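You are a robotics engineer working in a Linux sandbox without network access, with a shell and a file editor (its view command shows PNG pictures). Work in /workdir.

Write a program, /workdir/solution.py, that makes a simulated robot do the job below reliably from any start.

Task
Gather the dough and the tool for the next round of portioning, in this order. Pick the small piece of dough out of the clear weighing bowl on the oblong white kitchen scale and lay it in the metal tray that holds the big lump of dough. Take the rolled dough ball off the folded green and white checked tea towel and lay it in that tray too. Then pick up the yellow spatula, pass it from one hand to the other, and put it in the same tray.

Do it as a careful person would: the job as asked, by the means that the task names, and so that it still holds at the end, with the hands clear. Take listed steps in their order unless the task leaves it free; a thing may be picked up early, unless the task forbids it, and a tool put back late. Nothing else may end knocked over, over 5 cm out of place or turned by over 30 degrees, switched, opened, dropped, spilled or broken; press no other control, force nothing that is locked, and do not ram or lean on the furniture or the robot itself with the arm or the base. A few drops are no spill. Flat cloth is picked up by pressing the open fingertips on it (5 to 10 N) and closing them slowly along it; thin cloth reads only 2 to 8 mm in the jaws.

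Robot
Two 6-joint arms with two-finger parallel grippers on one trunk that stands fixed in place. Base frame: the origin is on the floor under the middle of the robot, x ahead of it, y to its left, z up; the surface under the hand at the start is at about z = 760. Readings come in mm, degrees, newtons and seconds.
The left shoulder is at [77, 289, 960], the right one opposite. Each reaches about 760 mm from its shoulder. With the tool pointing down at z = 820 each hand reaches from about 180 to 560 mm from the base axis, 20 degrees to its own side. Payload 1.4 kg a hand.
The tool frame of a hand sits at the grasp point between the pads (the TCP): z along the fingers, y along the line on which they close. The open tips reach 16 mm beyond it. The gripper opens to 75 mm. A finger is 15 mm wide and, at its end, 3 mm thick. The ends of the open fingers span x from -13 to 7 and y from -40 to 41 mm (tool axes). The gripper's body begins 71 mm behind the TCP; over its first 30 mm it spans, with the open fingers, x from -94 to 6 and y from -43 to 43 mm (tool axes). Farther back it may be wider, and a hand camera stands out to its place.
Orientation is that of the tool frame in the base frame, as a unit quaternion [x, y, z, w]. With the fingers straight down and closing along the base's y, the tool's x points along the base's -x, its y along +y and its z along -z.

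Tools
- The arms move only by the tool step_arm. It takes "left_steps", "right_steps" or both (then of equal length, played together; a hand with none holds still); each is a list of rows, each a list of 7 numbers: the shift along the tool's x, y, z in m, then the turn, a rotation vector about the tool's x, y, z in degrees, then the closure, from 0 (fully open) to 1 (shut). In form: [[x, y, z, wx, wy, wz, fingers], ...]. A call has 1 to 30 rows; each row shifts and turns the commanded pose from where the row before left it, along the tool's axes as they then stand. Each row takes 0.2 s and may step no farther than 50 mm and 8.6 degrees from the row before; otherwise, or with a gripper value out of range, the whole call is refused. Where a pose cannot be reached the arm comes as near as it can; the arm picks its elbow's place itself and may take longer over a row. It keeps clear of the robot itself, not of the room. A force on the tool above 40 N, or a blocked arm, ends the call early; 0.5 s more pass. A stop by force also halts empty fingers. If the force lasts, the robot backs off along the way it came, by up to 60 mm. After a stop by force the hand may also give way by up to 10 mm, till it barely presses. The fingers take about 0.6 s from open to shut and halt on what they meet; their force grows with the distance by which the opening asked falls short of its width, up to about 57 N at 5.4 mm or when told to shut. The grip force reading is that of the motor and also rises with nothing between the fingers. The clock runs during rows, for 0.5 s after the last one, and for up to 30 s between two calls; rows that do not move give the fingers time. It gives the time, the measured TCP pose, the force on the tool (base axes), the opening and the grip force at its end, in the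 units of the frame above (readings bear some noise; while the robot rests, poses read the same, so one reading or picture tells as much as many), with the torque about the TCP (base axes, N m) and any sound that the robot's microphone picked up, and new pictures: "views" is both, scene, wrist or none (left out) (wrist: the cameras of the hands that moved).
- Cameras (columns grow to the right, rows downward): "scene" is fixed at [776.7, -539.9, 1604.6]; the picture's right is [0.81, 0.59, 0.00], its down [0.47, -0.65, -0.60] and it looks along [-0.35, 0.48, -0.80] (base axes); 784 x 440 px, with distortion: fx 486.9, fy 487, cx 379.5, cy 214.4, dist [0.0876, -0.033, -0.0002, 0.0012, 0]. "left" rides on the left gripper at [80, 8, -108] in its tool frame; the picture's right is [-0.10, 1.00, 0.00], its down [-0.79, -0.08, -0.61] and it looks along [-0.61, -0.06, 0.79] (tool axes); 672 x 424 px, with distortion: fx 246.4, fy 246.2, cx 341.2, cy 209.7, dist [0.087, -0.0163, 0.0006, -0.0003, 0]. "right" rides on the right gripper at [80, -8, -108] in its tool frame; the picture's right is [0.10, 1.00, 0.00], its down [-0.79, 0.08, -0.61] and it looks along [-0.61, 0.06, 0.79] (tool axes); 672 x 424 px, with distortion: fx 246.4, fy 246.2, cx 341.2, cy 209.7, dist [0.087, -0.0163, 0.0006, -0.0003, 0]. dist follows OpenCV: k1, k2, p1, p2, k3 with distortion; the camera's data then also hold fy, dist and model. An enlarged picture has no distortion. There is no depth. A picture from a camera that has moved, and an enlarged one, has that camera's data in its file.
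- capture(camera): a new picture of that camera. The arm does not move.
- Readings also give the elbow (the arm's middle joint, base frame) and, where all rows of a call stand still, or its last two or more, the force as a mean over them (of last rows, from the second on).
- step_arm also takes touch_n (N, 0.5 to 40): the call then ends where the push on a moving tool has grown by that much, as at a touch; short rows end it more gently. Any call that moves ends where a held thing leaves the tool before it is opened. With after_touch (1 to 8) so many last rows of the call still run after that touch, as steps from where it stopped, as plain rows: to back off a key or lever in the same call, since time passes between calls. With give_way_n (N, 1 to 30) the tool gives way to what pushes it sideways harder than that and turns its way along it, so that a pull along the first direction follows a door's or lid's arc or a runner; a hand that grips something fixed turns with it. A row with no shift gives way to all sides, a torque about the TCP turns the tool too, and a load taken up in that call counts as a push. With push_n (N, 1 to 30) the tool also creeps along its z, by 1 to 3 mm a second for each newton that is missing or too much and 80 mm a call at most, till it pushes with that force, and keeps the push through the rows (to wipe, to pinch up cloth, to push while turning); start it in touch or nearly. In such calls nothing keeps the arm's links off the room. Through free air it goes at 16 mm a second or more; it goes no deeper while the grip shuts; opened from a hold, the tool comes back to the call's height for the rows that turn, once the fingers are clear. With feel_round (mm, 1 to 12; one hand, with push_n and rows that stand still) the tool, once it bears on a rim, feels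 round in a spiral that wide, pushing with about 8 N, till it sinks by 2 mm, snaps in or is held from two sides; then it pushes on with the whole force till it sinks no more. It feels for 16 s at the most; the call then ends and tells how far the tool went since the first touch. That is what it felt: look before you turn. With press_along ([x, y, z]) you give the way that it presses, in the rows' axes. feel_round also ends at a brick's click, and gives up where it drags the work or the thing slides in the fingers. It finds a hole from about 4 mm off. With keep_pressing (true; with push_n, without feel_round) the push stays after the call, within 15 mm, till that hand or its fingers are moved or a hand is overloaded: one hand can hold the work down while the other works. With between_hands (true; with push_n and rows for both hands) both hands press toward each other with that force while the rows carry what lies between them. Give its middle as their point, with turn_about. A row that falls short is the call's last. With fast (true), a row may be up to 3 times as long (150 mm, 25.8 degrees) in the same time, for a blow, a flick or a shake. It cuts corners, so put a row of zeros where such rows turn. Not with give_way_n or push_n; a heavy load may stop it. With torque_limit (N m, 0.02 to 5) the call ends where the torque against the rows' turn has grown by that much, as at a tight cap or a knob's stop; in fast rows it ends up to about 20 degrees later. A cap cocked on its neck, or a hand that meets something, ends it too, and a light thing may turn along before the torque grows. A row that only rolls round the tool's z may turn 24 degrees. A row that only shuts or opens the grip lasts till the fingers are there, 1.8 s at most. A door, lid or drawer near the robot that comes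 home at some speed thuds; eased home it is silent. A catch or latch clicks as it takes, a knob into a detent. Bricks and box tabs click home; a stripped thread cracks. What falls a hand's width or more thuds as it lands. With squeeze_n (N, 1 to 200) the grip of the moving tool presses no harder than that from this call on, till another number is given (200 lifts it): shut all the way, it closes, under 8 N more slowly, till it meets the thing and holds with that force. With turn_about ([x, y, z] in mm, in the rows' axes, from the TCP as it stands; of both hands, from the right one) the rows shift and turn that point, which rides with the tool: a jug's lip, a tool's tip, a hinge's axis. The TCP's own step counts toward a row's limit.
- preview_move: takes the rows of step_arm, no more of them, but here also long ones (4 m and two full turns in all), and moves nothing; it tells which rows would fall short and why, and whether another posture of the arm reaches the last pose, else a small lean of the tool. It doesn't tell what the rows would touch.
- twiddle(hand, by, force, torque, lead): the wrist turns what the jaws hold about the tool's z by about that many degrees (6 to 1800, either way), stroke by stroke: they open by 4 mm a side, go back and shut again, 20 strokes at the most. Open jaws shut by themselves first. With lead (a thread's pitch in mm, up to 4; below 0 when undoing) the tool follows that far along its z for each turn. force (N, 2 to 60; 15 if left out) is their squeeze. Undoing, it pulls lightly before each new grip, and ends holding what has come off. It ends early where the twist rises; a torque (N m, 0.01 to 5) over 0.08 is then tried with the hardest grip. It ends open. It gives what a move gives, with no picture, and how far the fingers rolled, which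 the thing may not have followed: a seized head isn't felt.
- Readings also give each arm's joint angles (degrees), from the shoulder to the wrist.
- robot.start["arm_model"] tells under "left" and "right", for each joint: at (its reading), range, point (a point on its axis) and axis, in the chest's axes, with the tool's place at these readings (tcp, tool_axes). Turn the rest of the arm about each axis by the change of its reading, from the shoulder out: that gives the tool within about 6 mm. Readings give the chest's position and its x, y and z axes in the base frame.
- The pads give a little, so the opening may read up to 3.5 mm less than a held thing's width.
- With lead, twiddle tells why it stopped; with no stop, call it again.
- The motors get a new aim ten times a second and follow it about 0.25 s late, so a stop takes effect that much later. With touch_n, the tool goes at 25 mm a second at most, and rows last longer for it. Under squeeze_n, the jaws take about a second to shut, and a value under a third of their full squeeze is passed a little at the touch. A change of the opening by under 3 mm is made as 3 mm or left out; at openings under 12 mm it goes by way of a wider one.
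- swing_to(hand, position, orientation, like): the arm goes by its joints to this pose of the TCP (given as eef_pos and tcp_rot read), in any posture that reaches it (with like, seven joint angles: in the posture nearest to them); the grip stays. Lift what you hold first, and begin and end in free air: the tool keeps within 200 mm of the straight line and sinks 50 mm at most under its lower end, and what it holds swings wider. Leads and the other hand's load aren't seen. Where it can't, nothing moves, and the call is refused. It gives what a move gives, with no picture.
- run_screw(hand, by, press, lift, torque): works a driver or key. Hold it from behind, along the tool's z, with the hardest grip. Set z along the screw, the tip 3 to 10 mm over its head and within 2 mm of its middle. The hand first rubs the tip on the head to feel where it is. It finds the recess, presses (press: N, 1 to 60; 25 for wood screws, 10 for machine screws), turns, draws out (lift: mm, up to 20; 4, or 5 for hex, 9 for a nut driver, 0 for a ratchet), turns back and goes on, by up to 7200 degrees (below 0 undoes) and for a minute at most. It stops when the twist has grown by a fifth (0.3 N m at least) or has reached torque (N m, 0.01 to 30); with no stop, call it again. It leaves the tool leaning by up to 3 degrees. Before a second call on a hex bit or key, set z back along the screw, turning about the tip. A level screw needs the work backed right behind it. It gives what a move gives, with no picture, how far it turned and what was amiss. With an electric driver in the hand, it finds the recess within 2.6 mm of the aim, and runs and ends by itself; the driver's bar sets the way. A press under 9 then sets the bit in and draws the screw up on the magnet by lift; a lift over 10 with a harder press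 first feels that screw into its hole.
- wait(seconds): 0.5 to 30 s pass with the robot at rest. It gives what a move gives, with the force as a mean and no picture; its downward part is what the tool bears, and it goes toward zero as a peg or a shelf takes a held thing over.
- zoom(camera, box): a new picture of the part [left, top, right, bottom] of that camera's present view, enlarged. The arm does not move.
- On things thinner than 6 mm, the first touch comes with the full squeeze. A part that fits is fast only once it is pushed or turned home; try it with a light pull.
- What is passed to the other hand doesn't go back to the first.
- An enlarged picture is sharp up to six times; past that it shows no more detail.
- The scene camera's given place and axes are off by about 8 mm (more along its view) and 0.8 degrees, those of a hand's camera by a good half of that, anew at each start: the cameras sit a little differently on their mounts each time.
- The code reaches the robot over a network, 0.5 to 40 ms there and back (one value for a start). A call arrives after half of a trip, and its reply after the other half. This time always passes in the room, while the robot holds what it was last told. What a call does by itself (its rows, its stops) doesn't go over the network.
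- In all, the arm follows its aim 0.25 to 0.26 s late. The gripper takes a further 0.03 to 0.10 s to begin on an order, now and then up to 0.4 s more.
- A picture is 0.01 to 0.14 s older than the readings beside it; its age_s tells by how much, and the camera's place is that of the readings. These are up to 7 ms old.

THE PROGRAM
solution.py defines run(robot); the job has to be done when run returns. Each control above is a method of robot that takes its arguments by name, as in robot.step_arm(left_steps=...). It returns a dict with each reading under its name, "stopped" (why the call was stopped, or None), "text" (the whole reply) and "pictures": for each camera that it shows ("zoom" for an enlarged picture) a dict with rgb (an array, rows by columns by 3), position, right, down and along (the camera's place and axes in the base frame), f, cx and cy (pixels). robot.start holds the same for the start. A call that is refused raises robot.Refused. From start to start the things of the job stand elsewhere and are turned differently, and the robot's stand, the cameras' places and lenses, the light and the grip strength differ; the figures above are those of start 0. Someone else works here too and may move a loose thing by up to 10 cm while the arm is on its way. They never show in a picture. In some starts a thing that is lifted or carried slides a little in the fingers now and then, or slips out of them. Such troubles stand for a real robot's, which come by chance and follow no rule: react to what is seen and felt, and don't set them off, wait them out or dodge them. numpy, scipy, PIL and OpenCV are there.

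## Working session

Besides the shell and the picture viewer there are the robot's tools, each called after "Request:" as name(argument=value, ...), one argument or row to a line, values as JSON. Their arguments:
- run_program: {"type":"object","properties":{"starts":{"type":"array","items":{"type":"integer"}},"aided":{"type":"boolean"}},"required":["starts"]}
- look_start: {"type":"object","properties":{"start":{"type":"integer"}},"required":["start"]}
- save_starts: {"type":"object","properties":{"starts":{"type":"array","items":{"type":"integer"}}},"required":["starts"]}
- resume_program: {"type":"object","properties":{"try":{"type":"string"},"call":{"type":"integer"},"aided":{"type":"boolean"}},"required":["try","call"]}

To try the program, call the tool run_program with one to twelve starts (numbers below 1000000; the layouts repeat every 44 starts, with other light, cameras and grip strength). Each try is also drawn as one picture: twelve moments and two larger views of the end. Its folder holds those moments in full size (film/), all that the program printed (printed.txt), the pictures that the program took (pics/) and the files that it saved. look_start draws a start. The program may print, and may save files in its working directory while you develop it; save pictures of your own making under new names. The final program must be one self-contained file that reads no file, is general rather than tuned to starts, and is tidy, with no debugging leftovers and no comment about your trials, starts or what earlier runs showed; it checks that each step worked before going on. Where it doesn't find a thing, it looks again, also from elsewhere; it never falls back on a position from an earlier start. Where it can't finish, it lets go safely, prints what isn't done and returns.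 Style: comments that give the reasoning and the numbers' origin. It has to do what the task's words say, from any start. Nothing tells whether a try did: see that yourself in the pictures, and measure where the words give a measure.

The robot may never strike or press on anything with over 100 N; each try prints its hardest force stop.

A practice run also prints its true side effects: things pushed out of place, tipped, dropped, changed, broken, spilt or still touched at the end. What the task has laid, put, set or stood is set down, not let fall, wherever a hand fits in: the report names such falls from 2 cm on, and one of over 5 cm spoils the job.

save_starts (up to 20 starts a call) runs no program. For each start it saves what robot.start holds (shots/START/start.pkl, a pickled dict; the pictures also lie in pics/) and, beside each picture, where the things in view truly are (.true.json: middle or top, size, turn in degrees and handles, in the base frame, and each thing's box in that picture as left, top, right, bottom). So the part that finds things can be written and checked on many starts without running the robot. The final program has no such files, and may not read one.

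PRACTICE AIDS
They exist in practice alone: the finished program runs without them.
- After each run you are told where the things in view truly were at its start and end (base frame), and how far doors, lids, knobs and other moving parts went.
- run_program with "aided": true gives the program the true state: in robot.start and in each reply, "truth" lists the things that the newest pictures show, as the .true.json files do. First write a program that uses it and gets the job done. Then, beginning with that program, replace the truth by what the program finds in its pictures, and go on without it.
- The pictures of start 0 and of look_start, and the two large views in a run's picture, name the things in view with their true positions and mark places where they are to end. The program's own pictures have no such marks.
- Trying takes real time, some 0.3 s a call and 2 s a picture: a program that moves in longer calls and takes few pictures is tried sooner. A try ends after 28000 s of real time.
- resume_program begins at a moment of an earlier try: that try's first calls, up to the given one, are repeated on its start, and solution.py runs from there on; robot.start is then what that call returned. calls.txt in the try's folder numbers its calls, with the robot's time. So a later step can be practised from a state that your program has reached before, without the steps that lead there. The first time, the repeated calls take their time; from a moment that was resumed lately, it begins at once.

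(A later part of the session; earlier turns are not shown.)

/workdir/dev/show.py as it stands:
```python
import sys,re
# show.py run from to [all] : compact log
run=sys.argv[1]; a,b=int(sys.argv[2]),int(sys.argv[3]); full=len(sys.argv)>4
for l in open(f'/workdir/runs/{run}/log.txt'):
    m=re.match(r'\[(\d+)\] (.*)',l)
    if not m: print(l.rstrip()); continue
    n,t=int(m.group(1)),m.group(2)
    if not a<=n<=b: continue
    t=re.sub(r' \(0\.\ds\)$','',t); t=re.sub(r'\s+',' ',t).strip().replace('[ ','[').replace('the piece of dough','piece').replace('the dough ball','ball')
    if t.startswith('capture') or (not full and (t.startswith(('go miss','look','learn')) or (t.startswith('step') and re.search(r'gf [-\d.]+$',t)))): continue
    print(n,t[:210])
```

```bash
cd /workdir; cat src/f_move.py; cat src/a_base.py
```

```text
# ---------------------------------------------------------------- moving

def dead_band(q):
    """By how many degrees friction keeps each joint behind its aim: up to 10 mm at the tips.

    Fitted to moves in free air, less 15 %, so that a joint rather stops short than overshoots.
    """
    return 0.85 * ([0.18, 0.17, 0.5, 0.2, 0.3, 0.27]
                   + abs(gravity_torques(q)) * [0, 0.07, 0.01, 0.13, 0, 0])


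def between(hand, start, end, t):
    """The joints at the shares t of the way between two postures.

    The TCP goes round the arm's base, out and up at even rates, so it never sags on the way.
    """
    ends = forward_kinematics(hand, np.array([start, end]))[0] - arm_base(hand)
    polar = np.column_stack([atan2(ends[:, 1], ends[:, 0]), np.hypot(*ends.T[:2]), ends[:, 2]])
    azimuth, out, up = (polar[0] + np.outer(t, polar[1] - polar[0])).T
    places = arm_base(hand) + np.column_stack([out * cos(azimuth), out * sin(azimuth), up])
    rots = forward_kinematics(hand, start + np.outer(t, end - start))[1]
    q = inverse_kinematics(hand, (places, rots))
    # Out of reach the elbow stays bent; its neighbours make up for that, or the tips would dip.
    q += np.outer((LOWEST[2] - 3 - q[:, 2]).clip(0), [0, -0.49, 1, -0.51, 0, 0])
    return q.clip(np.minimum(LOWEST - 3, start), np.maximum(HIGHEST + 3, start))


def steps_along(hand, path):
    """The shifts (m) and turns of step_arm's rows that lead the tool along a path of joints."""
    places, rots = forward_kinematics(hand, path)
    shifts, turns = chained(undone((places[:-1], rots[:-1])), (places[1:], rots[1:]))
    return np.hstack([shifts / 1000, Rotation.from_matrix(turns).as_rotvec(degrees=True)])


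def rows_needed(steps, shift, angle):
    """How many rows of at most a shift and an angle each step takes."""
    return (np.linalg.norm(steps.reshape(-1, 2, 3), axis=2) / [shift / 1000, angle]).max(1)


class Arm:
    """One arm, moved by true poses."""

    def __init__(self, robot, calibration, hand):
        self.robot, self.calibration, self.hand = robot, calibration, hand
        self.joints, self.opening = joints_read(robot.start, hand), OPEN
        self.aim, self.closure = self.joints, 0.0      # what was last commanded
        self.lead = np.zeros(6)        # where each joint's aim is meant to be in its dead band
        self.load = None               # points of what it holds, in the tool frame

    @property
    def pose(self):
        return self.calibration.true_pose(self.hand, self.joints)

    def spare(self, pose):
        return spare_travel(self.calibration.joints_for(self.hand, pose))

    def shifted(self, pose, shift=0.0):
        """The pose shifted, and tilted away from the arm's base as far as the reach requires."""
        x, y, _ = pose[0] - arm_base(self.hand)
        rots = turn(unit(np.array([y, -x, 0])), np.arange(0.0, 30)) @ pose[1]
        spare = self.spare((pose[0] + shift, rots))
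        return pose[0] + shift, rots[np.minimum(spare, 0).argmax()]

    def above(self, pose, height):
        """A pose to come down from. Far out it lies a little inward, so that on the way down all
        joints keep turning one way, whatever small corrections are made."""
        stretch = np.interp(self.calibration.joints_for(self.hand, pose)[2], [50, 80], [0.3, 0])
        return self.shifted(pose, height * (Z - stretch * unit((pose[0] - arm_base(self.hand))
                                                               * [1, 1, 0])))

    def play(self, aims, **options):
        """Command joints one after another, and rest a row, so that the arm has settled.

        Returns False if a row fell short, which ends the call.
        """
        path = [self.aim]
        for aim in (*aims, aims[-1]):  # a row may take 50 mm and 8.6 degrees
            parts = int(rows_needed(steps_along(self.hand, np.array([path[-1], aim])), 45, 8)[0])
            path += list(np.linspace(path[-1], aim, parts + 2)[1:])
        rows = [[*map(float, step), self.closure] for step in steps_along(self.hand, np.array(path))]
        for first in range(0, len(rows), 30):
            reply = self.robot.step_arm(**{self.hand + "_steps": rows[first:first + 30]}, **options)
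            self.aim = self.joints = joints_read(reply, self.hand)
            self.opening = reply[self.hand + "_gripper_width"]
            if reply["stopped"]:
                raise Trouble(f"the {self.hand} arm was stopped: {reply['stopped']}")
            if any("out of reach" in key for key in reply):
                return False
        self.aim = self.trued(aims[-1])
        return True

    def trued(self, aim):
        """The aim, corrected by where the joints have come to rest.

        Rows are relative, so the aim is only known to 1 mm and 0.1 degrees. At full stretch that
        is several degrees of the elbow, much more than the dead band leaves open.
        """
        steps = slopes(lambda q: steps_along(self.hand, np.array([aim, q]))[0], aim)
        doubt = np.linalg.inv(steps) * ([0.001] * 3 + [0.1] * 3)
        cov, band = doubt @ doubt.T, dead_band(aim)
        surprise = self.joints + self.lead * band - aim
        return aim + cov @ np.linalg.solve(cov + np.diag((0.7 * band) ** 2), surprise)

    def aims_to(self, end, pace):
        """Aims that bring the joints to end with the least jerk, since the soft arm rings.

        A joint that turns round only moves once its aim has crossed the dead band, so the aim
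        jumps across. It never lies beyond the band, so what the tips meet is pressed lightly.
        """
        way = steps_along(self.hand, between(self.hand, self.joints, end, np.linspace(0, 1, 20)))
        t = np.linspace(0, 1, int(1.9 * rows_needed(way, pace, 2 + pace / 6).sum()) + 4)
        path = between(self.hand, self.joints, end, t ** 3 * (10 - 15 * t + 6 * t * t))
        leads = [(self.aim - self.joints) / dead_band(self.joints)]
        for change, band in zip(np.diff(path, axis=0), dead_band(path[1:])):
            leads.append((leads[-1].clip(-1, 1) + 20 * change / band).clip(-1, 1))
        self.lead = leads[-1]
        return (path + leads * dead_band(path))[1:]

    def go(self, pose, pace=40.0):
        """Ease to a pose at up to pace mm a row."""
        end = between(self.hand, self.joints, self.calibration.joints_for(self.hand, pose), [1])[0]
        near = np.linalg.norm(self.calibration.true_pose(self.hand, end)[0] - pose[0]) < 8
        if not (near and any(self.play(self.aims_to(end, pace)) for _ in range(3))
                or self.miss(pose) < 8):
            raise Trouble(f"the {self.hand} arm can't reach {pose[0].round()}")

    def miss(self, pose):
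        return np.linalg.norm(self.pose[0] - pose[0])

    def settle(self, pose, within=2.0):
        """Creep to a pose. Friction lets the arm stop some mm off, so try up to three times."""
        for _ in range(3):
            self.go(pose, pace=8)
            if self.miss(pose) < within:
                break
        if self.miss(pose) > 10:
            raise Trouble(f"the {self.hand} hand is held up {self.miss(pose):.0f} mm short")

    def set_fingers(self, opening, **options):
        """Open or close to a width, and return the width at which the fingers stop."""
        self.closure = float(1 - min(opening, OPEN) / OPEN)
        self.play([self.aim] * 3, **options)
        return self.opening

    def presses(self):
        """Whether the fingers press on anything at all.

        The grip force reads 0.08 N (rms) while they are slack, and about 0.3 N on dough.
        """
        forces = (self.robot.wait(seconds=0.5)[self.hand + "_grasp_force"] for _ in range(8))
        return any(total > 8 * 0.16 ** 2 for total in itertools.accumulate(f * f for f in forces))

    def open(self, opening=OPEN):
        self.load = None
        self.set_fingers(opening)


# ---------------------------------------------------------------- keeping clear

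HAND = np.vstack(hand_parts(0.0))
SPREAD = np.zeros_like(HAND)           # how each point moves for a mm of opening
SPREAD[:2 * len(finger(0, 1)), 1] = np.repeat([0.5, -0.5], len(finger(0, 1)))
# The room that each point needs: the tips come close to the surface, while 2 degrees of doubt
# and the rims' own few mm make it a centimetre for the body.
NEEDS = np.interp(np.linalg.norm(HAND - TIP * Z, axis=1), [8, 30, 70], [1.0, 4.0, 10.0])


class Tray:
    """A tray's lie, and where there is dough in it (on a grid that moves with the tray)."""
    CELLS = np.column_stack(combinations(*[np.arange(-128.0, 129, 2)] * 2, [0.0]))

    def __init__(self, lie, views):
        self.lie, self.filled = lie, np.zeros(len(self.CELLS), bool)
        self.take_stock(views)

    def cells(self):
        return placed(level_pose(self.lie, TRAY_FLOOR + DOUGH_MIDDLE), self.CELLS)

    def take_stock(self, views):
        """Dough hides the floor behind it, so it counts where most views agree on it."""
        shown = np.array([view.shows(self.cells()) for view in views])
        dough = np.array([view.sample(view.dough, self.cells()) for view in views]) * shown
        self.filled = np.where(shown.any(0), dough.sum(0) > 0.6 * shown.sum(0), self.filled)

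    def stocked(self, point):
        """Whether there was dough at a point when stock was last taken."""
        return (np.linalg.norm((self.cells()[self.filled] - point)[:, :2], axis=1) < 6).any()

    def holds(self, points):
        return TRAY.share(*own_plane(self.lie, points)) < 0.97


class Room:
    """A map of how high things stand. The hands come from above, so nothing else is needed."""
    CORNER, CELL, SHAPE = np.array([-100.0, -900.0]), 2.0, (560, 900)
    REACHES = (0, 2, 4, 6, 10, 14, 18)         # the distances at which gap() feels sideways

    def __init__(self):
        self.trays, self.checks = [], np.zeros((0, 3))
        self.bowl = self.scale = None  # the bowl's lie, and the one it has in its place on the scale
        self.redraw()

    def index(self, points):
        x, y = np.moveaxis(np.rint((points[..., :2] - self.CORNER) / self.CELL).astype(int), -1, 0)
        return x.clip(0, self.SHAPE[0] - 1) * self.SHAPE[1] + y.clip(0, self.SHAPE[1] - 1)

    def widened(self, heights, reach):
        disc = cv2.getStructuringElement(cv2.MORPH_ELLIPSE, (2 * int(reach / self.CELL) + 1,) * 2)
        return cv2.dilate(heights.reshape(self.SHAPE), disc).ravel()

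    def redraw(self):
        grid = self.CORNER + self.CELL * np.column_stack(combinations(*map(np.arange, self.SHAPE)))
        heights = np.full(len(grid), TABLE, np.float32)

        def stand(where, level):
            np.maximum(heights, np.where(where, level, 0), out=heights)

        def near(points, reach):
            marked = np.zeros(len(grid), np.uint8)
            marked[self.index(points)] = 1
            return self.widened(marked, reach) > 0

        stand(off_beam(np.pad(grid, ((0, 0), (0, 1)))) < 4, BEAM_TOP)
        stand(near(self.checks, 30), TOWEL)
        for tray in self.trays:
            share = TRAY.share(*own_plane(tray.lie, grid))
            stand(share < 1.04, np.where(share < 0.89, TRAY_FLOOR, TRAY.level))
            stand(near(tray.cells()[tray.filled], 4), TRAY_FLOOR + 40)
        if self.bowl is not None:
            # The bowl's floor is flat to 0.62 of the rim and curves up from there. The scale
            # lies crosswise under it, and its keys stand out on one side or the other.
            share = BOWL.share(*own_plane(self.bowl, grid))
            stand(share < 1.02, BOWL_FLOOR + np.interp(share, [0.62, 0.72, 0.8, 1], [0, 4, 15, 63]))
            x, y = own_plane(self.scale, grid)
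            stand((abs(x) < 82) & (abs(y) < 140), SCALE)
        self.heights = [self.widened(heights, reach) for reach in self.REACHES]
        self.spaces = self.CELL * ndimage.distance_transform_edt(
            heights.reshape(self.SHAPE) <= TRAY_FLOOR).ravel()

    def level(self, points):
        return self.heights[0][self.index(points)]

    def space(self, points):
        """How far the bare table or tray floor extends round points."""
        return self.spaces[self.index(points)]

    def gap(self, points):
        """The points' distance from the things; below 0, how deep they are in them."""
        index, z = self.index(points), points[..., 2].astype(np.float32)
        gap = z - self.heights[0][index]
        for reach, heights in zip(self.REACHES[1:], self.heights[1:]):
            gap = np.minimum(gap, np.hypot(np.float32(reach), (z - heights[index]).clip(0)))
        return gap

    def crowding(self, arm, poses, opening):
        """By how much an arm's hand at each pose lacks the room that it needs.

        The robot refuses to bring a hand within 8 mm of the beam, and goes by the readings.
        """
        points = HAND + np.multiply.outer(opening, SPREAD)
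        lack = NEEDS - self.gap(placed(poses, points))
        if poses[0][..., 0].min() < BEAM_FRONT + 200:
            read = forward_kinematics(arm.hand, arm.calibration.joints_for(arm.hand, poses))
            lack = np.maximum(lack, 11 - off_beam(placed(read, points)))
        return lack.max(-1).clip(0)


def cheapest(costs, surcharge):
    """The index and value of the least cost + surcharge(indices); the latter is slow and >= 0."""
    order = np.argsort(costs)[:np.isfinite(costs).sum()]
    best = (None, np.inf)
    for first in range(0, len(order), 200):
        batch = order[first:first + 200]
        if costs[batch[0]] >= best[1]:
            break
        totals = costs[batch] + surcharge(batch)
        if totals.min() < best[1]:
            best = (batch[totals.argmin()], totals.min())
    return best


def picked(poses, index):
    return poses[0][index], poses[1][index]


def strain(arm, poses, least=0.0):
    """A cost for poses: none in mid range, some near a joint's limit, endless beyond."""
    spare = arm.spare(poses)
    return np.where(spare < least, np.inf, (1 - spare / 15).clip(0) * 1.5)


def steepness(axes):
    """By how many degrees axes are off the level."""
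    return np.degrees(np.arcsin(abs(axes[..., 2]).clip(0, 1)))


def travel(arm, room, goal):
    """Go to a pose: up as far as needed, across, and down. A load is carried low and slowly."""
    points = np.vstack([HAND + arm.opening * SPREAD] + [arm.load] * (arm.load is not None))
    start, ways = arm.pose, []
    for level in np.arange(min(start[0][2], goal[0][2]), TABLE + 290, 15):
        ends = [arm.shifted(pose, max(level - pose[0][2], 0) * Z) for pose in (start, goal)]
        joints = between(arm.hand, *(arm.calibration.joints_for(arm.hand, end) for end in ends),
                         np.linspace(0, 1, 40))
        gap = room.gap(placed(arm.calibration.true_pose(arm.hand, joints), points)).min()
        ways.append((gap, ends))
        if gap >= 18:
            break
    up, over = max(ways, key=lambda way: way[0], default=(0, (start, goal)))[1]
    pace = 45 if arm.load is None else 30
    if up[0][2] > start[0][2] + 1:
        arm.go(up, pace / 2)
    arm.go(over, pace)
    if over[0][2] > goal[0][2] + 1:
        arm.go(goal, pace / 2)

"""Gather the dough and the spatula in the work tray.

Lengths are in mm and angles in degrees, in the base frame unless said otherwise. A pose is a
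pair (position, rotation matrix); where noted, both may be stacks of many poses.
"""
import itertools

import cv2
import numpy as np
from scipy import ndimage
from scipy.linalg import block_diag
from scipy.optimize import least_squares
from scipy.spatial import cKDTree
from scipy.spatial.transform import Rotation

TABLE = 760.0
TRAY_FLOOR, TOWEL, SCALE, BOWL_FLOOR = TABLE + 2, TABLE + 14, TABLE + 31, TABLE + 42
DOUGH_MIDDLE = 11.5                    # a ball's or a piece's middle above what it lies on
SIDE = {"left": 1.0, "right": -1.0}
OTHER = {"left": "right", "right": "left"}
X, Y, Z = np.eye(3)
DOWN = np.diag([-1.0, 1.0, -1.0])


class Trouble(Exception):
    """A step did not work out; the message says how."""


# ---------------------------------------------------------------- geometry

def turn(axis, degrees):
    """Rotation matrix about an axis; a stack of them for an array of angles."""
    return Rotation.from_rotvec(np.multiply.outer(degrees, axis), degrees=True).as_matrix()


def inverse(rot):
    return np.swapaxes(rot, -1, -2)


def rotated(rot, vector):
    return np.einsum("...ij,...j->...i", rot, vector)


def placed(pose, points):
    """Points given in the frame of a pose (or of each of a stack), in the base frame."""
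    return pose[0][..., None, :] + points @ inverse(pose[1])


def chained(a, b):
    """The pose b, given in the frame of a, in the base frame."""
    return a[0] + rotated(a[1], b[0]), a[1] @ b[1]


def undone(pose):
    return -rotated(inverse(pose[1]), pose[0]), inverse(pose[1])


def unit(v):
    return v / np.linalg.norm(v, axis=-1, keepdims=True)


def combinations(*values):
    """One flat array for each argument, together running through all combinations."""
    return [a.ravel() for a in np.meshgrid(*values, indexing="ij")]


def sin(degrees):
    return np.sin(np.radians(degrees))


def cos(degrees):
    return np.cos(np.radians(degrees))


def atan2(y, x):
    return np.degrees(np.arctan2(y, x))


CIRCLE = turn(Z, np.arange(0.0, 360, 10)) @ X


# ---------------------------------------------------------------- the arm's kinematics
# The lengths and ranges are those of robot.start["arm_model"]. The six joints are counted
# alike for both arms: azimuth, shoulder, elbow, and the wrist's pitch, yaw and roll.

UPPER_ARM, FOREARM, WRIST_LINK = 264.0, 252.24, 74.0
STRAIGHT = 13.76                       # the elbow's reading with the arm stretched out
TCP_FROM_WRIST = np.array([44.0, 0.0, 166.3])
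# Some degrees inside the ranges. The elbow stays 13 degrees bent, which costs 3 mm of reach:
# any straighter, and the few mm by which the command leads the tool are out of reach.
LOWEST = np.array([-140.0, -80.0, STRAIGHT + 13, -84.0, -82.0, -113.0])
HIGHEST = np.array([140.0, 110.0, 165.0, 84.0, 82.0, 113.0])


def arm_base(hand):
    return np.array([60.0, 300.0 * SIDE[hand], 960.0])


def joints_read(reply, hand):
    q = np.delete(reply[hand + "_joint angles"], 2)
    return (q - [0, 0, 0, 0, 90, 0]) * [-SIDE[hand], 1, 1, 1, SIDE[hand], SIDE[hand]]


def forward_kinematics(hand, q):
    azimuth, shoulder, elbow, bend, yaw, roll = np.moveaxis(q, -1, 0)
    forearm, pitch = shoulder + elbow - STRAIGHT, shoulder + elbow + bend - 180
    out = 20 + UPPER_ARM * sin(shoulder) + FOREARM * sin(forearm) - WRIST_LINK * sin(pitch)
    up = UPPER_ARM * cos(shoulder) + FOREARM * cos(forearm) - WRIST_LINK * cos(pitch)
    wrist = arm_base(hand) + np.stack([out * cos(azimuth), out * sin(azimuth), up], -1)
    rot = turn(Z, azimuth) @ turn(Y, pitch) @ turn(X, yaw) @ turn(Z, roll) @ DOWN
    return wrist + rot @ TCP_FROM_WRIST, rot


def inverse_kinematics(hand, pose):
    """Elbow-up joints for a pose or a stack; beyond reach the elbow comes out straight."""
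    x, y, z = np.moveaxis(pose[0] - pose[1] @ TCP_FROM_WRIST - arm_base(hand), -1, 0)
    azimuth = atan2(y, x)
    rot = turn(Z, -azimuth) @ pose[1] @ DOWN
    pitch = atan2(rot[..., 0, 2], rot[..., 2, 2])
    yaw = atan2(-rot[..., 1, 2], np.hypot(rot[..., 1, 0], rot[..., 1, 1]))
    roll = atan2(rot[..., 1, 0], rot[..., 1, 1])
    out, up = np.hypot(x, y) - 20 + WRIST_LINK * sin(pitch), z + WRIST_LINK * cos(pitch)
    cosine = (out ** 2 + up ** 2 - UPPER_ARM ** 2 - FOREARM ** 2) / (2 * UPPER_ARM * FOREARM)
    knee = np.degrees(np.arccos(np.clip(cosine, -1, 1)))
    shoulder = atan2(out, up) - atan2(FOREARM * sin(knee), UPPER_ARM + FOREARM * cos(knee))
    elbow = knee + STRAIGHT
    return np.stack([azimuth, shoulder, elbow, pitch - shoulder - elbow + 180, yaw, roll], -1)


def spare_travel(q):
    """How far the joint nearest to its limit still is from it; below 0 is out of range."""
    return np.minimum(q - LOWEST, HIGHEST - q).min(-1)


def gravity_torques(q):
    """N m on shoulder, elbow and wrist pitch, for links of 1.3 and 0.9 kg and a 1.5 kg hand."""
    wrist = -1.55 * sin(q[..., 1] + q[..., 2] + q[..., 3] - 180)
    elbow = wrist + 4.85 * sin(q[..., 1] + q[..., 2] - STRAIGHT)
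    none = 0 * wrist
    return np.stack([none, elbow + 7.9 * sin(q[..., 1]), elbow, wrist, none, none], -1)


def pointing(hand, place, tilt=0.0, lean=0.0, roll=0.0):
    """Fingers down at a place, then tilted away from the arm's base, leant aside and rolled."""
    x, y, _ = np.moveaxis(place - arm_base(hand), -1, 0)
    return turn(Z, atan2(y, x)) @ turn(Y, -tilt) @ turn(X, lean) @ turn(Z, roll) @ DOWN


# ---------------------------------------------------------------- the hand's shape
# In the tool frame, from the description of the gripper and from pictures of it.

OPEN = 75.0
TIP = 16.0


def block(x, y, z, step=9):
    """Points at most a step apart on the faces of a box, given by its three spans."""
    axes = [np.linspace(a, b, int(np.ceil((b - a) / step)) + 1) for a, b in (x, y, z)]
    points = np.column_stack(combinations(*axes))
    return points[(points[:, :, None] == np.array([x, y, z])).any((1, 2))]


def finger(opening, sign):
    """A finger is a wedge: its edge on the camera's side is straight, the other slants."""
    slices = []
    for z in (TIP, 12, *range(7, -69, -6)):
        back = np.interp(z, [-52, -37, TIP], [-92, -50, -4])
        thickness = np.interp(z, [-55, -10, TIP], [25, 7, 2.6])
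        slices.append(block((back, 6.5), (opening / 2, opening / 2 + thickness), (z, z)))
    return np.vstack(slices) * [1, sign, 1]


PALM = block((-94, 6), (-43, 43), (-88, -64))
MOTOR = block((-73, -15), (-29, 29), (-180, -88))
STALK = block((-15, 80), (-13, 13), (-124, -114))
CAMERA = [87, 0, -117.5] + block((-11, 11), (-20, 20), (-9, 9)) @ turn(Y, 37.5)


def hand_parts(opening):
    return [finger(opening, 1), finger(opening, -1), PALM, MOTOR, STALK, CAMERA]
```

```bash
cd /workdir; cat src/g_plan.py; cat src/b_view.py
```

```text
# ---------------------------------------------------------------- planning grips and places
# Costs are in mm of missing room, or what is judged to be as bad as that.

def plan_look(arm, own_view, points, level, tilts, lean=0.0, rolls=(0, -60, 60)):
    """The pose at a level from which a hand's camera sees points best: many, near, from above.

    The hand stays on this side of the points, since tall packets stand behind the things.
    """
    farthest = np.median(np.linalg.norm((points - arm_base(arm.hand))[:, :2], axis=1))
    azimuth, out, tilt, roll = combinations(
        np.arange(-75, 76, 5), np.arange(200, max(farthest, 260), 20), tilts, rolls)
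    places = arm_base(arm.hand) * [1, 1, 0] + np.column_stack(
        [out * cos(azimuth), out * sin(azimuth), level + 0 * out])
    poses = places, pointing(arm.hand, places, tilt, lean, roll)
    cameras = chained(poses, arm.calibration.mounted(arm.hand))
    away = points - cameras[0][:, None]
    shown = own_view.shows(placed(own_view.pose, away @ cameras[1]))
    shown &= ~behind_beam(cameras[0], points)
    # The errors of an unrolled hand are known best, so a roll has to gain a third.
    worth = (shown * -away[..., 2] / (away ** 2).sum(-1)).sum(1) / (1 + abs(roll) / 180)
    allowed = (arm.spare(poses) > 3) & ((places[:, 0] > 240) | (abs(places[:, 1]) > 480))
    return picked(poses, np.where(allowed, worth, -1).argmax())


PAD = np.array([-0.5, 0.0, 9.0])       # where dough sits best: its middle 7 mm in from the tips
TIP_CORNERS = np.array([[-4.0, 0, TIP], [6.5, 0, TIP]])
STILL = np.zeros(3), np.eye(3)


def plan_dough_grip(arm, room, middle, radius, focus, motion=STILL):
    """The best pose and opening for taking a bit of dough, as (cost, pose, opening).

    Far out the fingers have to tilt to reach, and then the palm comes near the bowl's rim.
    With a motion, the cost is what it would be once the dough and all round it have so moved.
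    """
    heading, tilt, bank = combinations(np.arange(-120, 121, 5), np.arange(-36, 67, 3),
                                       np.arange(-20, 21, 5))
    x, y, _ = motion[1].T @ (placed(motion, middle[None])[0] - arm_base(arm.hand))
    rots = turn(Z, atan2(y, x) + heading) @ turn(X, bank) @ turn(Y, -tilt) @ DOWN
    closing = rots[:, :, 1]
    # Lengthwise or askew, a piece needs more opening and may twist out. Leave 7 mm a side.
    extra = 2 * (np.hypot(radius, closing @ focus) - radius)
    opening = 2 * radius + extra + 14
    # The tips must stay off the floor, or they drag: at most 8.5 mm under the middle, 6.5 on
    # cloth. Tilted tips reach lower, so the dough then sits less deep, towards their corner.
    sunk = ((6.5 if room.level(middle) == TOWEL else 8.5) - (opening / 2 + 2.6) * abs(closing[:, 2])
            + (rots[:, 2] @ (TIP_CORNERS - TIP_CORNERS[1]).T).min(1))
    inward = (PAD - TIP_CORNERS[1]) / 7
    depth = (sunk / (rots[:, 2] @ inward).clip(0.1)).clip(None, 7)
    poses = middle - rotated(rots, TIP_CORNERS[1] + np.outer(depth, inward)), rots
    costs = (strain(arm, chained(motion, poses)) + 0.02 * abs(tilt) + 0.05 * abs(bank)
             + 0.004 * abs(heading) + 0.3 * extra + 0.3 * (7 - depth) ** 2)
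    # The last look, from 28 mm higher, should show all of it.
    cameras = chained(poses, arm.calibration.mounted(arm.hand))[0] + 28 * Z
    costs += 5 * behind_beam(cameras, middle + radius * CIRCLE[::3]).any(1)
    best, cost = cheapest(costs, lambda i: room.crowding(arm, picked(poses, i), opening[i]))
    return (cost, None, None) if best is None else (cost, picked(poses, best), opening[best])


RIM_OPENING = 50.0
RIM_GRIP = np.array([-6.0, 0.0, -1.0])         # the middle of a finger's width, 17 mm from its tip


def motion_between(lie, goal):
    return chained(level_pose(goal, 0), undone(level_pose(lie, 0)))


def drawn_in(arm, room, yaw):
    """The bowl's lie 30 mm nearer to an arm. It still stands firm: the plate's radius is 53."""
    return np.r_[room.scale[:2] + 30 * unit(arm_base(arm.hand)[:2] - room.scale[:2]), yaw]


def plan_bowl_turn(arm, room, *dough):
    """The lie of the bowl, drawn in and turned, that makes dough easiest to take: (cost, lie)."""
    best = np.inf, None
    for angle in sorted(range(-105, 106, 15), key=abs):
        lie, cost = drawn_in(arm, room, room.scale[2] + angle), 0.04 * abs(angle)
        if cost < best[0]:
            cost += plan_dough_grip(arm, room, *dough, motion_between(room.bowl, lie))[0]
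        best = min(best, (cost, lie), key=lambda plan: plan[0])
    return best


def plan_stroke(arm, room, goal):
    """How to slide the bowl by its rim as far as one grip allows on the way to a lie.

    It is turned while drawn in, where more of the rim is within reach. Returns the tool's pose
    in the bowl's frame, the move of the tool that lifts it off the rim, and the lies to go through.
    """
    corners = [drawn_in(arm, room, lie[2]) for lie in (room.bowl, goal)]
    way = [room.bowl]
    for corner in corners * int(abs(goal[2] - room.bowl[2]) > 20) + [goal]:
        parts = int(np.ceil(np.linalg.norm(corner - way[-1]) / 16))
        way += list(np.linspace(way[-1], corner, parts + 1)[1:])
    # The fingers straddle the wall, which leans out by 24 degrees at the sides and 31 at the ends.
    # They come and go along its slope: along themselves they would meet the rim where it curves.
    which, flip, tilt = combinations(np.arange(0, len(BOWL.points), 2), [-90, 90],
                                     np.arange(-35, 11, 5))
    rim = np.column_stack([BOWL.points[which], np.full(len(which), BOWL.level)])
    walls = turn(Z, BOWL.normals[which])
    walls = walls @ turn(Y, atan2((walls[:, :, 0] * rim).sum(1), 205))
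    rots = walls @ turn(Z, flip) @ turn(Y, tilt) @ DOWN
    grips, rises = (rim - rots @ RIM_GRIP, rots), 45 * rotated(inverse(rots), walls[:, :, 2])
    poses = [chained(level_pose(lie, 0), grips) for lie in way]
    strains = np.array([np.maximum(strain(arm, pose), strain(arm, chained(pose, (rises, STILL[1]))))
                        for pose in poses])
    covered = np.minimum(np.linalg.norm(np.diff(way, axis=0), axis=1).cumsum(), 200)
    costs = (np.maximum.accumulate(strains)[1:] + 0.04 * abs(tilt + 15)
             + 0.2 * (200 - covered[:, None]))
    best, _ = cheapest(costs.min(0), lambda i: room.crowding(arm, picked(poses[0], i), RIM_OPENING))
    if best is None:
        raise Trouble("the bowl's rim is out of reach")
    return picked(grips, best), (rises[best], STILL[1]), way[1:costs[:, best].argmin() + 2]


def plan_dough_place(arm, room, tray, held_at, keep_free):
    """The best pose for laying down dough, held at a point of the tool, as (cost, pose)."""
    spots = placed(level_pose(tray.lie, TRAY_FLOOR + DOUGH_MIDDLE + 3.5), np.column_stack(
        combinations(*[np.arange(-100.0, 101, 10)] * 2, [0.0])))
    space = room.space(spots)
    if keep_free is not None:
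        space = np.minimum(space, np.linalg.norm(spots[:, None] - keep_free, axis=2).min(1))
    which, tilt, roll = combinations(np.flatnonzero(space > 16), np.arange(0, 61, 5),
                                     np.arange(-60, 61, 30))
    if not len(which):
        return np.inf, None
    rots = pointing(arm.hand, spots[which], tilt, 0.0, roll)
    poses = spots[which] - rots @ held_at, rots
    costs = (strain(arm, poses) + 0.03 * tilt + 0.1 * steepness(rots[:, :, 1])
             + 0.2 * (40 - space[which]).clip(0) + 0.003 * np.linalg.norm(
                 poses[0] - arm.pose[0], axis=1))
    best, cost = cheapest(costs, lambda i: room.crowding(arm, picked(poses, i), 38.0))
    return cost, None if best is None else picked(poses, best)


# The handle is free from -16 to 64. One hand takes it by the blade, which is about the centre
# of mass, the other by the ring. Both close on its sides, one from each face of the spatula.
BY_BLADE, BY_RING = 0.0, 48.0
WIDE_PARTS = SPATULA[abs(SPATULA[:, 1]) > 7]
CLAMP = np.vstack([points[points[:, 2] > -30] for points in (finger(12, 1), finger(12, -1))])
HANDLE_OPENING, STANDOFF = 36.0, 55.0
TIP_MIDDLE = np.array([1.0, 0.0, TIP])
OVER = turn(X, 180.0)


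def backed(poses, distance):
    return poses[0] - distance * poses[1][..., 2], poses[1]


def handle_grips(along, yaw, tilt, lean, depth):
    """Tool poses in the spatula's frame: from above, with the tips depth past the handle's middle."""
    rots = turn(X, lean) @ turn(Z, yaw) @ turn(Y, tilt) @ DOWN
    # A tip is 10 mm wide; tilted or leant, its lowest corner is what counts.
    rise = 5 * abs(sin(tilt)) + 9 * abs(sin(lean)) - depth
    return np.column_stack([along + 0 * rise, 0 * rise, rise]) - rots @ TIP_MIDDLE, rots


def leeway(grips, points):
    """How far the fingers, shut on the handle in each of some grips, stay from points."""
    return cKDTree(points).query(placed(grips, CLAMP))[0].min(-1)


def plan_spatula_grip(arm, room, lying, along, yaw):
    """The best grip for taking the spatula up, as (cost, tool pose in the spatula's frame)."""
    tilt, lean = combinations(np.arange(-30, 51, 5), np.arange(-15, 16, 5))
    grips = handle_grips(along, yaw + 0 * tilt, tilt, lean, 3.5)
    poses = chained(lying, grips)
    costs = (strain(arm, poses) + 0.05 * abs(tilt) + 0.4 * abs(lean)
             + 0.5 * (7 - leeway(grips, WIDE_PARTS)).clip(0))
    # The tips are meant to touch, so judge the room from a little higher.
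    best, cost = cheapest(costs, lambda i: room.crowding(
        arm, (poses[0][i] + 3 * Z, poses[1][i]), HANDLE_OPENING))
    return cost, None if best is None else picked(grips, best)


def spatula_beds(room, tray):
    """The poses in which the spatula fits on the tray's bare floor, and their costs."""
    x, y, yaw = combinations(*[np.arange(-104.0, 105, 13)] * 2, np.arange(0, 360, 15))
    beds = chained(level_pose(tray.lie, TRAY_FLOOR + 3.5),
                   (np.column_stack([x, y, 0 * x]), turn(Z, yaw)))
    outline = placed(beds, SPATULA[SPATULA[:, 2] < -3])
    inside = tray.holds(outline.reshape(-1, 3)).reshape(outline.shape[:2])
    space = (inside * room.space(outline)).min(1)
    return picked(beds, space > 3), 0.3 * (20 - space[space > 3]).clip(0)


def plan_spatula_place(arm, room, beds, grip):
    """The best pose of the hand for laying the spatula down, as (cost, pose).

    Held from below, it is laid face down. Far out the hand has to lean, and sets the blade
    down on an edge, which leaves it 10 mm to tip at the most.
    """
    if not len(beds[1]):
        return np.inf, None
    which, roll = combinations(np.arange(len(beds[1])), np.arange(-30, 31, 10))
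    lying = chained(picked(beds[0], which), (np.zeros(3), turn(X, roll + 180 * (grip[1][2, 2] > 0))))
    tips = np.column_stack(combinations([-4, 6.5], [-13, 13], [TIP]))
    blade = np.column_stack(combinations([-50], [-20, 20], [-2.5, 2.5]))
    lowest = placed(lying, np.vstack([placed(grip, tips), blade]))[..., 2].min(1)
    poses = chained((lying[0] + np.outer(TRAY_FLOOR - lowest, Z), lying[1]), grip)
    costs = strain(arm, poses) + beds[1][which] + 0.12 * abs(roll)
    best, cost = cheapest(costs, lambda i: room.crowding(arm, (poses[0][i] + 3 * Z, poses[1][i]), 20.0))
    return cost, None if best is None else picked(poses, best)


def taking_grips(giving):
    """Grips from the other face, with the tips 5 mm past the handle, as (cost, grip).

    One camera tells the distance to 5 mm only, so the fingers keep as far as they can from the
    blade, the ring and, with 4 mm more, the giving fingers.
    """
    face = np.zeros(3), OVER if giving[1][2, 2] < 0 else np.eye(3)
    along = np.arange(-8.0, 60, 2)
    for yaw, tilt in itertools.product([0, 180], range(-20, 41, 10)):
        grips = chained(face, handle_grips(along, yaw + 0 * along, tilt + 0 * along, 0 * along, 8.5))
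        free = np.minimum(leeway(grips, WIDE_PARTS), leeway(grips, placed(giving, CLAMP)) - 4)
        grip = picked(grips, free.argmax())
        # The camera sees 90 mm of the spatula on its own side of the fingers, 170 mm beyond.
        blind = grip[0][0] > 20 and grip[1][0, 0] < 0
        if free.max() > 8:
            yield 0.02 * abs(tilt) + 0.4 * max(15 - free.max(), 0) + blind, grip


def plan_meeting(giver, taker, room, giving, taking):
    """Where the hands meet, face to face in front of the robot: (cost, the spatula's pose)."""
    x, y, z, swing, dip, spin = combinations(
        np.arange(300, 501, 50), np.arange(-120, 121, 60), [100, 135, 170],
        *[np.arange(-40, 41, 20)] * 2, np.arange(0, 360, 30))
    rots = turn(Z, swing) @ turn(X, dip - 90 * SIDE[giver.hand]) @ turn(Z, spin)
    meetings = np.column_stack([x, y, TABLE + z]), rots @ OVER if giving[1][2, 2] > 0 else rots
    costs = 0.02 * (z - 100) + 0.01 * (abs(swing) + abs(dip)) + 0.005 * (abs(y) + abs(x - 350))
    stops = [(arm, backed(grip, back)) for arm, grip in ((giver, giving), (taker, taking))
             for back in (0, STANDOFF)]
    for arm, grip in stops:
        left = np.isfinite(costs)
        if left.any():
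            costs[left] += strain(arm, chained(picked(meetings, left), grip), least=4)

    def crowding(i):                   # with 25 mm to spare below, since the hands swing in
        lower = meetings[0][i] - 25 * Z, meetings[1][i]
        return (10 - room.gap(placed(lower, SPATULA)).min(1)).clip(0) + sum(
            room.crowding(arm, chained(lower, grip), OPEN) for arm, grip in stops)

    best, cost = cheapest(costs, crowding)
    return cost, None if best is None else picked(meetings, best)


def plan_pass(room, beds, givings):
    """The best of some (cost, giver, taker, giving grip), with all that follows from it.

    Returns the giver, its grip, the taker's grip and the spatula's pose where they meet.
    """
    options = [(cost + more, giver, taker, giving, taking) for cost, giver, taker, giving in givings
               if giving is not None for more, taking in taking_grips(giving)]
    least, best = np.inf, None
    for cost, giver, taker, giving, taking in sorted(options, key=lambda option: option[0]):
        if cost + 2 < least:           # no meeting is free, so don't hunt for gains under 2
            cost += plan_spatula_place(taker, room, beds, taking)[0]
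        if cost + 2 < least:
            more, meeting = plan_meeting(giver, taker, room, giving, taking)
            if cost + more < least:
                least, best = cost + more, (giver, giving, taking, meeting)
    if least > 30:
        raise Trouble("the hands can't both pass the spatula on and reach the tray with it")
    return best

# ---------------------------------------------------------------- pictures

def white_of(rgb):
    """The camera's colour cast, from the bright, nearly grey pixels of table, floor and trays."""
    pixels = rgb.reshape(-1, 3).astype(np.float32)
    high, low = pixels.max(1), pixels.min(1)
    grey = pixels[(high > 80) & (high < 245) & (high - low < 0.22 * high)]
    return np.median(grey / grey.mean(1, keepdims=True), 0) if len(grey) else np.ones(3, "f")


def camera_pose(picture):
    axes = np.column_stack([picture["right"], picture["down"], picture["along"]])
    return np.array(picture["position"], float), Rotation.from_matrix(axes).as_matrix()


class View:
    """A picture sorted by colour, with its camera's name and pose and the arm's joints."""

    def __init__(self, camera, joints, picture, white):
        self.camera, self.joints, self.pose = camera, joints, camera_pose(picture)
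        self.spots, self.paired = [], {}       # what may be a landmark, and which one it is
        self.f = picture["f"]
        self.lens = np.array([[self.f, 0, picture["cx"]],
                              [0, picture.get("fy") or self.f, picture["cy"]], [0, 0, 1]])
        self.distortion = np.array(picture.get("dist", np.zeros(5)), float)
        rgb = cv2.GaussianBlur(picture["rgb"] / (255 * white), (0, 0), 0.7).astype(np.float32)
        self.grey = rgb.mean(2)
        self.hue, self.saturation, value = cv2.split(cv2.cvtColor(rgb, cv2.COLOR_RGB2HSV))
        # After white balance dough has a hue of 42-50, the spatula 56-62, the towel's checks
        # 120-135, and wood under 35. Dough has a saturation of 0.45 and its reflections half
        # of that. The others vary with glare, so they end where they lose a share of their own.
        lit = value > 0.13
        warmth = self.warmth = self.saturation * (lit & (self.hue > 35) & (self.hue < 70))
        lemon = cv2.GaussianBlur(warmth ** 2 * (self.hue - 53.5), (0, 0), 2) > 0
        self.dough = ndimage.binary_opening(~lemon & (warmth > 0.27), np.ones((3, 3)))
        self.yellow = lemon & (warmth > np.maximum(0.25, 0.55 * ndimage.maximum_filter(warmth, 7)))
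        green = self.saturation * (lit & (abs(self.hue - 125) < 22))
        self.green = green > np.maximum(0.2, 0.7 * ndimage.maximum_filter(green, 15))
        self.hidden = np.ones_like(lit)        # the picture's border and what the hands cover
        self.hidden[2:-2, 2:-2] = False
        self.veiled = np.zeros_like(lit)       # where the bowl's wall may be in the way

    def rays(self, pixels):
        """Unit rays in the camera's frame through pixels (column, row)."""
        flat = cv2.undistortPoints(np.reshape(pixels, (-1, 1, 2)).astype(float),
                                   self.lens, self.distortion)[:, 0]
        return unit(np.column_stack([flat, np.ones(len(flat))]))

    def on_level(self, rays, z):
        """Where rays meet the level z. Those that never do end far away."""
        rays = rays @ self.pose[1].T
        return self.pose[0] + rays * ((z - self.pose[0][2]) / np.minimum(rays[..., 2:], -0.01))

    def pixels(self, points):
        """Where points show. Those behind the camera come out far off the picture."""
        local = (points - self.pose[0]) @ self.pose[1]
        flat = local[..., :2] / np.maximum(local[..., 2:], 0.3 * abs(local[..., :2]).sum(
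            -1, keepdims=True) + 1e-6)
        r2 = np.minimum((flat ** 2).sum(-1, keepdims=True), 3.0)
        flat = flat * (1 + self.distortion[0] * r2 + self.distortion[1] * r2 ** 2)
        return flat * self.lens.diagonal()[:2] + self.lens[:2, 2]

    def sample(self, image, points, outside=0.0):
        """An image's values where points show."""
        columns, rows = np.moveaxis(self.pixels(points), -1, 0)
        return ndimage.map_coordinates(image.astype(np.float32), [rows, columns], order=1,
                                       cval=outside)

    def shows(self, points):
        return self.sample(self.hidden, points, outside=1.0) < 0.5

    def cover(self, mask, points):
        """Mark what a convex body covers."""
        points = points[(points - self.pose[0]) @ self.pose[1][:, 2] > 10]
        if len(points):
            hull = cv2.convexHull(self.pixels(points).astype("i"))
            cv2.fillConvexPoly(mask.view(np.uint8), hull, 1)
            cv2.polylines(mask.view(np.uint8), [hull], True, 1, thickness=3)

    def unveil(self, points):
        """Look for dough among points of the bowl, whose wall pales it and whose rim cuts it."""
        self.cover(self.veiled, points)
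        pale = self.warmth > np.maximum(0.085, 0.5 * ndimage.maximum_filter(self.warmth, 5))
        pale = ndimage.binary_opening(pale & self.veiled & ~self.yellow, np.ones((3, 3)))
        self.dough = self.dough & ~self.veiled | ndimage.binary_closing(pale, np.ones((3, 3)), 6)


class Spot:
    """Something seen in a picture: its kind and the ray through its middle."""

    def __init__(self, kind, view, ray):
        self.kind, self.view, self.ray = kind, view, ray
        self.radius, self.slimness, self.whole = 1.0, 1.0, True

    def at(self, level):
        return self.view.on_level(self.ray, level)

    def size(self, level):
        """The radius in mm that it has if it lies at that level."""
        return self.radius * np.linalg.norm(self.at(level) - self.view.pose[0])

    def miss(self, points):
        """By how much its ray misses points."""
        origin, rot = self.view.pose
        return np.linalg.norm(np.cross(points - origin, rot @ self.ray), axis=-1)


class Blob(Spot):
    """A patch of one colour, with its radius as an angle and its shape."""

    def __init__(self, kind, view, where, cutting):
        rays = view.rays(np.column_stack(where[::-1]))
        weight = rays[:, 2] ** 3                 # a pixel's solid angle, times f squared
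        super().__init__(kind, view, unit(weight @ rays))
        self.radius = np.sqrt(weight.sum() / np.pi) / view.f
        off = rays - np.outer(rays @ self.ray, self.ray)
        spread, axes = np.linalg.eigh((off.T * weight) @ off / weight.sum())
        short, long = 2 * np.sqrt(spread[1:] + 1e-9)     # the half axes of an ellipse like it
        self.slimness, self.focus = long / short, axes[:, 2] * np.sqrt(long ** 2 - short ** 2)
        self.whole = self.radius ** 2 > 0.92 * short * long and not cutting[where].any()

    def spheroid(self, level):
        """Its shape as a spheroid that lies level: the short radius and the way to a focus."""
        near, far = self.view.on_level(self.ray + np.outer([-0.1, 0.1], self.focus), level)
        return self.size(level) / np.sqrt(self.slimness), 5 * (far - near)


def patches(mask, least):
    labels, _ = ndimage.label(mask)
    found = ndimage.value_indices(labels, ignore_value=0).values()
    return [where for where in found if len(where[0]) >= least]


def dough_blobs(view):
    """The patches of dough; the packets' yellows are redder, paler or stronger."""
    return [Blob("dough", view, where, view.hidden)
            for where in patches(ndimage.binary_fill_holes(view.dough), 30)
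            if view.veiled[where].all() or 41 < np.median(view.hue[where]) < 51
            and 0.3 < np.median(view.saturation[where]) < 0.58]


def towel_checks(view):
    """The towel's dark squares, about 20 mm wide."""
    cutting = view.hidden | ndimage.binary_dilation(view.dough | view.yellow, iterations=3)
    blobs = [Blob("check", view, where, cutting)
             for where in patches(ndimage.binary_opening(view.green), 20)]
    return [b for b in blobs if b.slimness < 2.2 and 6 < b.size(TOWEL) < 15]
```

```bash
cd /workdir; cat dev/wrap.py; cat dev/x_fault.py; cat dev/s.sh; ls runs | tail -20; ls; ls dev
```

```text
# ======== development only: logging and recording ========
import pickle as _pk, time as _tm, traceback as _tb, functools as _ft
np.set_printoptions(precision=1, suppress=True, linewidth=200)
_LOG = open("log.txt", "w")
_N = [0]
_TRUTH = {}
_REC = []
def _log(*a):
    print(f"[{_N[0]}]", *a, file=_LOG, flush=True)
def _note(r):
    for t in r.get("truth") or []:
        if "centre" not in t: continue
        c = np.array(t["centre"], float); n = t["name"]
        if n in ("dough piece", "dough ball"):
            _TRUTH.setdefault("dough", {})[tuple(c.round())] = _N[0]
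        else:
            _TRUTH[n] = t
class _Robot:
    def __init__(s, robot):
        s._r, s.start, s.Refused = robot, robot.start, robot.Refused
        _note(robot.start); _REC.append(("start", {}, robot.start))
    def __getattr__(s, name):
        f = getattr(s._r, name)
        def call(**k):
            r = f(**k); _N[0] += 1; _note(r); _REC.append((name, k, r))
            if name == "step_arm":
                h = "left" if "left_steps" in k else "right"
                _log("   step", h[0], len(k[h + "_steps"]), "rows ->", np.array(r[h + "_eef_pos"]), "F", np.array(r[h + "_force"]), "w", r[h + "_gripper_width"], "gf", r[h + "_grasp_force"],
                     r["stopped"] or "", *[f"{q}: {v}" for q, v in r.items() if "reach" in q or "sound" in q or "short" in q or "heard" in q])
            elif name == "capture":
                _log("   capture", k["camera"])
            return r
        return call
def _near(p):
    d = _TRUTH.get("dough")
    if not d: return ""
    last = max(d.values()); c = np.array([k for k, v in d.items() if v == last])
    return "err %s" % (p - c[np.linalg.norm(c - p, axis=1).argmin()])
def _sp(pose):
    t = _TRUTH.get("spatula")
    s = "%s yaw %.1f x.z %.2f y.z %.2f" % (pose[0], atan2(-pose[1][1, 0], -pose[1][0, 0]), pose[1][2, 0], pose[1][2, 1])
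    return s + (" err %s true yaw %s" % (pose[0] - t["centre"], t.get("yaw")) if t else "")
def _wrap(owner, name, after):
    f = getattr(owner, name) if not isinstance(owner, dict) else owner[name]
    @_ft.wraps(f)
    def g(*a, **k):
        t = _tm.process_time(); r = f(*a, **k)
        try: _log(name, after(r, *a, **k), "(%.1fs)" % (_tm.process_time() - t))
        except Exception as e: _log(name, "log error", repr(e))
        return r
    if isinstance(owner, dict): owner[name] = g
    else: setattr(owner, name, g)
def _desc(arm, pose):
    return "" if pose is None else "%s %s tilt %.0f q %s" % (arm.hand, pose[0], 90 - steepness(pose[1][:, 2]), arm.calibration.joints_for(arm.hand, pose).round())
_G = globals()
_wrap(Eyes, "learn", lambda r, s, v: (v.camera, len(v.spots), len(v.paired), len(s.calibration.marks), [round(float(s.calibration.doubt(h)), 2) for h in SIDE]))
_wrap(Eyes, "look", lambda v, s, c, *a: (c, len(v.spots), len(v.paired)))
def _bowl():
    return [(t["name"], t["centre"], t.get("yaw")) for n, t in _TRUTH.items() if n != "dough" and "bowl" in n and "weigh" in n]
_wrap(Rim, "fit", lambda r, s, v, i, reach: "%s %s reach %s -> %s %.2f %s" % ("tray" if s is TRAY else "bowl", v[0].camera, reach, r[0], r[1], _bowl() if s is BOWL else ""))
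_wrap(_G, "plan_stroke", lambda r, arm, room, goal: "%s from %s to %s goal %s" % (_desc(arm, chained(level_pose(room.bowl, 0), r[0])), room.bowl, r[2][-1], goal))
_wrap(_G, "plan_bowl_turn", lambda r, *a: "%.1f %s" % r)
_wrap(Dough, "spot", lambda r, s, v, **k: "%s %s %s mark %s used %s %s %s" % (s.name, v.camera, r, s.mark, s.mark in v.paired, s.place, _near(s.place)) + (" size %.1f slim %.2f" % (v.paired[s.mark].size(s.place[2]), v.paired[s.mark].slimness) if s.mark in v.paired else ""))
_wrap(Spatula, "spot", lambda r, s, v, **k: "%s %s %s" % (v.camera, r, _sp(s.lying)))
_wrap(Spatula, "fitted", lambda r, s, v, g, p: "%s " % v[0].camera + ("None" if r is None else "%s change %s %s" % (_sp(r), chained(undone(g), r)[0], Rotation.from_matrix(g[1].T @ r[1]).as_rotvec(degrees=True))))
_wrap(Arm, "settle", lambda r, s, p, **k: "%s miss %s rot %s" % (s.hand, s.pose[0] - p[0], Rotation.from_matrix(s.pose[1] @ p[1].T).as_rotvec(degrees=True)))
_wrap(Arm, "go", lambda r, s, p, *a, **k: "      miss %s" % (s.pose[0] - p[0]))
_wrap(Dough, "follow_grip", lambda r, s: "%s %s %s" % (r, s.held_at, _near(placed(s.arm.pose, s.held_at[None])[0])))
_wrap(Spatula, "follow_grip", lambda r, s: "%s grip %s %s" % (r, s.grip[0], s.grip[1][:, 2] * 57))
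_wrap(_G, "travel", lambda r, arm, room, goal: "%s miss %s" % (_desc(arm, goal), arm.pose[0] - goal[0]))
_wrap(_G, "plan_dough_grip", lambda r, arm, room, m, ra, ax, mo=None: "%.1f (moved)" % r[0] if mo else "%.1f %s radius %.1f focus %s" % (r[0], _desc(arm, r[1]), ra, ax) + (" crowd %.1f open %.0f" % (room.crowding(arm, r[1], r[2]), r[2]) if r[1] else ""))
_wrap(_G, "plan_dough_place", lambda r, arm, room, t, h, k: "%.1f %s held %s" % (r[0], _desc(arm, r[1]), h))
_wrap(_G, "plan_pass", lambda r, *a: "%s give %s take %s meet %s" % (r[0].hand, r[1][0], r[2][0], r[3][0]))
_wrap(Thing, "deliver", lambda r, s: s.name + " done")
_wrap(Arm, "presses", lambda r, s: "%s %s" % (r, s.opening))
_wrap(Bench, "withdraw", lambda r, s: "")
_run = run
def run(robot):
    try:
        _run(_Robot(robot))
    except Exception:
        print(_tb.format_exc()[-900:]); _log(_tb.format_exc())
    _log("cpu", _tm.process_time())
    _pk.dump(_REC, open("rec.pkl", "wb"))


_ARMED, _SEEN = [False], set()
def _arm_fault(owner, name):
    f = getattr(owner, name)
    def g(s):
        if (s.name, name) not in _SEEN:
            _SEEN.add((s.name, name)); _ARMED[0] = s.arm.hand
        return f(s)
    setattr(owner, name, g)
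_arm_fault(Thing, "put_in_tray"); _arm_fault(Spatula, "hand_over")
_get = _Robot.__getattr__
def _faulty(s, name):
    f = _get(s, name)
    if name != "step_arm": return f
    def call(**k):
        rows = k.get(f"{_ARMED[0]}_steps")
        if rows and len(rows) >= 12 and np.abs(np.array(rows)[:, :3]).sum() > 0.06:
            _ARMED[0] = False; a = int(len(rows) * np.random.default_rng(len(rows)).uniform(0.25, 0.65))
            for r in rows[a:a + 3]: r[6] = 0.4
            _log("FAULT")
        return f(**k)
    return call
_Robot.__getattr__ = _faulty
#!/bin/bash
python /workdir/dev/show.py $1 $2 $3 $4 | grep -v "(moved)\|plan_dough_place\|grip inf\|223. -\?463\|tray scene" | cut -c1-${W:-190}
031_start14
031_start186
031_start21
031_start255
031_start28
031_start48
031_start60
031_start76
032_start76
033_start76
034_start76
035_start34
035_start76
035_start83
036_start34
036_start76
037_start22
037_start37
037_start39
037_start9
dev
pics
runs
shots
solution.py
src
src_bak1
src_bak2
start0
__pycache__
an1.py
an2.py
an3.py
an4.py
an5.py
an6.py
at.sh
ba.py
ba_19_left.txt
ba_19_right.txt
ba_24_left.txt
ba_24_right.txt
ba_31_left.txt
ba_31_right.txt
build.py
camerr.py
capt.py
cmd2.py
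cmd3.py
cmdtrack.py
col.py
core.py
crop.py
e1.py
ed.py
exp1.py
exp2.py
exp3.py
exp4.py
exp5.py
fitmodel.py
fitmodel2.py
fric.py
fric2.py
k0.py
kin.py
m1.png
m2.png
mont.py
montage.py
mv.py
p1.py
pic.py
replay.py
s.sh
search.py
show.py
t1.py
t_beam.py
t_blob.py
t_cal.py
t_data.py
t_direct.py
t_far.py
t_far2.py
t_first.py
t_first2.py
t_geo.py
t_grips.py
t_grips2.py
t_guard.py
t_guard2.py
t_held.py
t_hist.py
t_marks.py
t_near.py
t_pinch.py
t_plan.py
t_q.py
t_q2.py
t_rim.py
t_rimreach.py
t_slide.py
t_slips.py
t_spat.py
t_spplan.py
t_still.py
t_stroke.py
t_take.py
t_tip.py
t_tip2.py
t_track.py
t_veil.py
t_x.py
tab.py
truecam.py
variant.txt
warm.py
wrap.py
x_fault.py
x_grip.py
x_grip2.py
```

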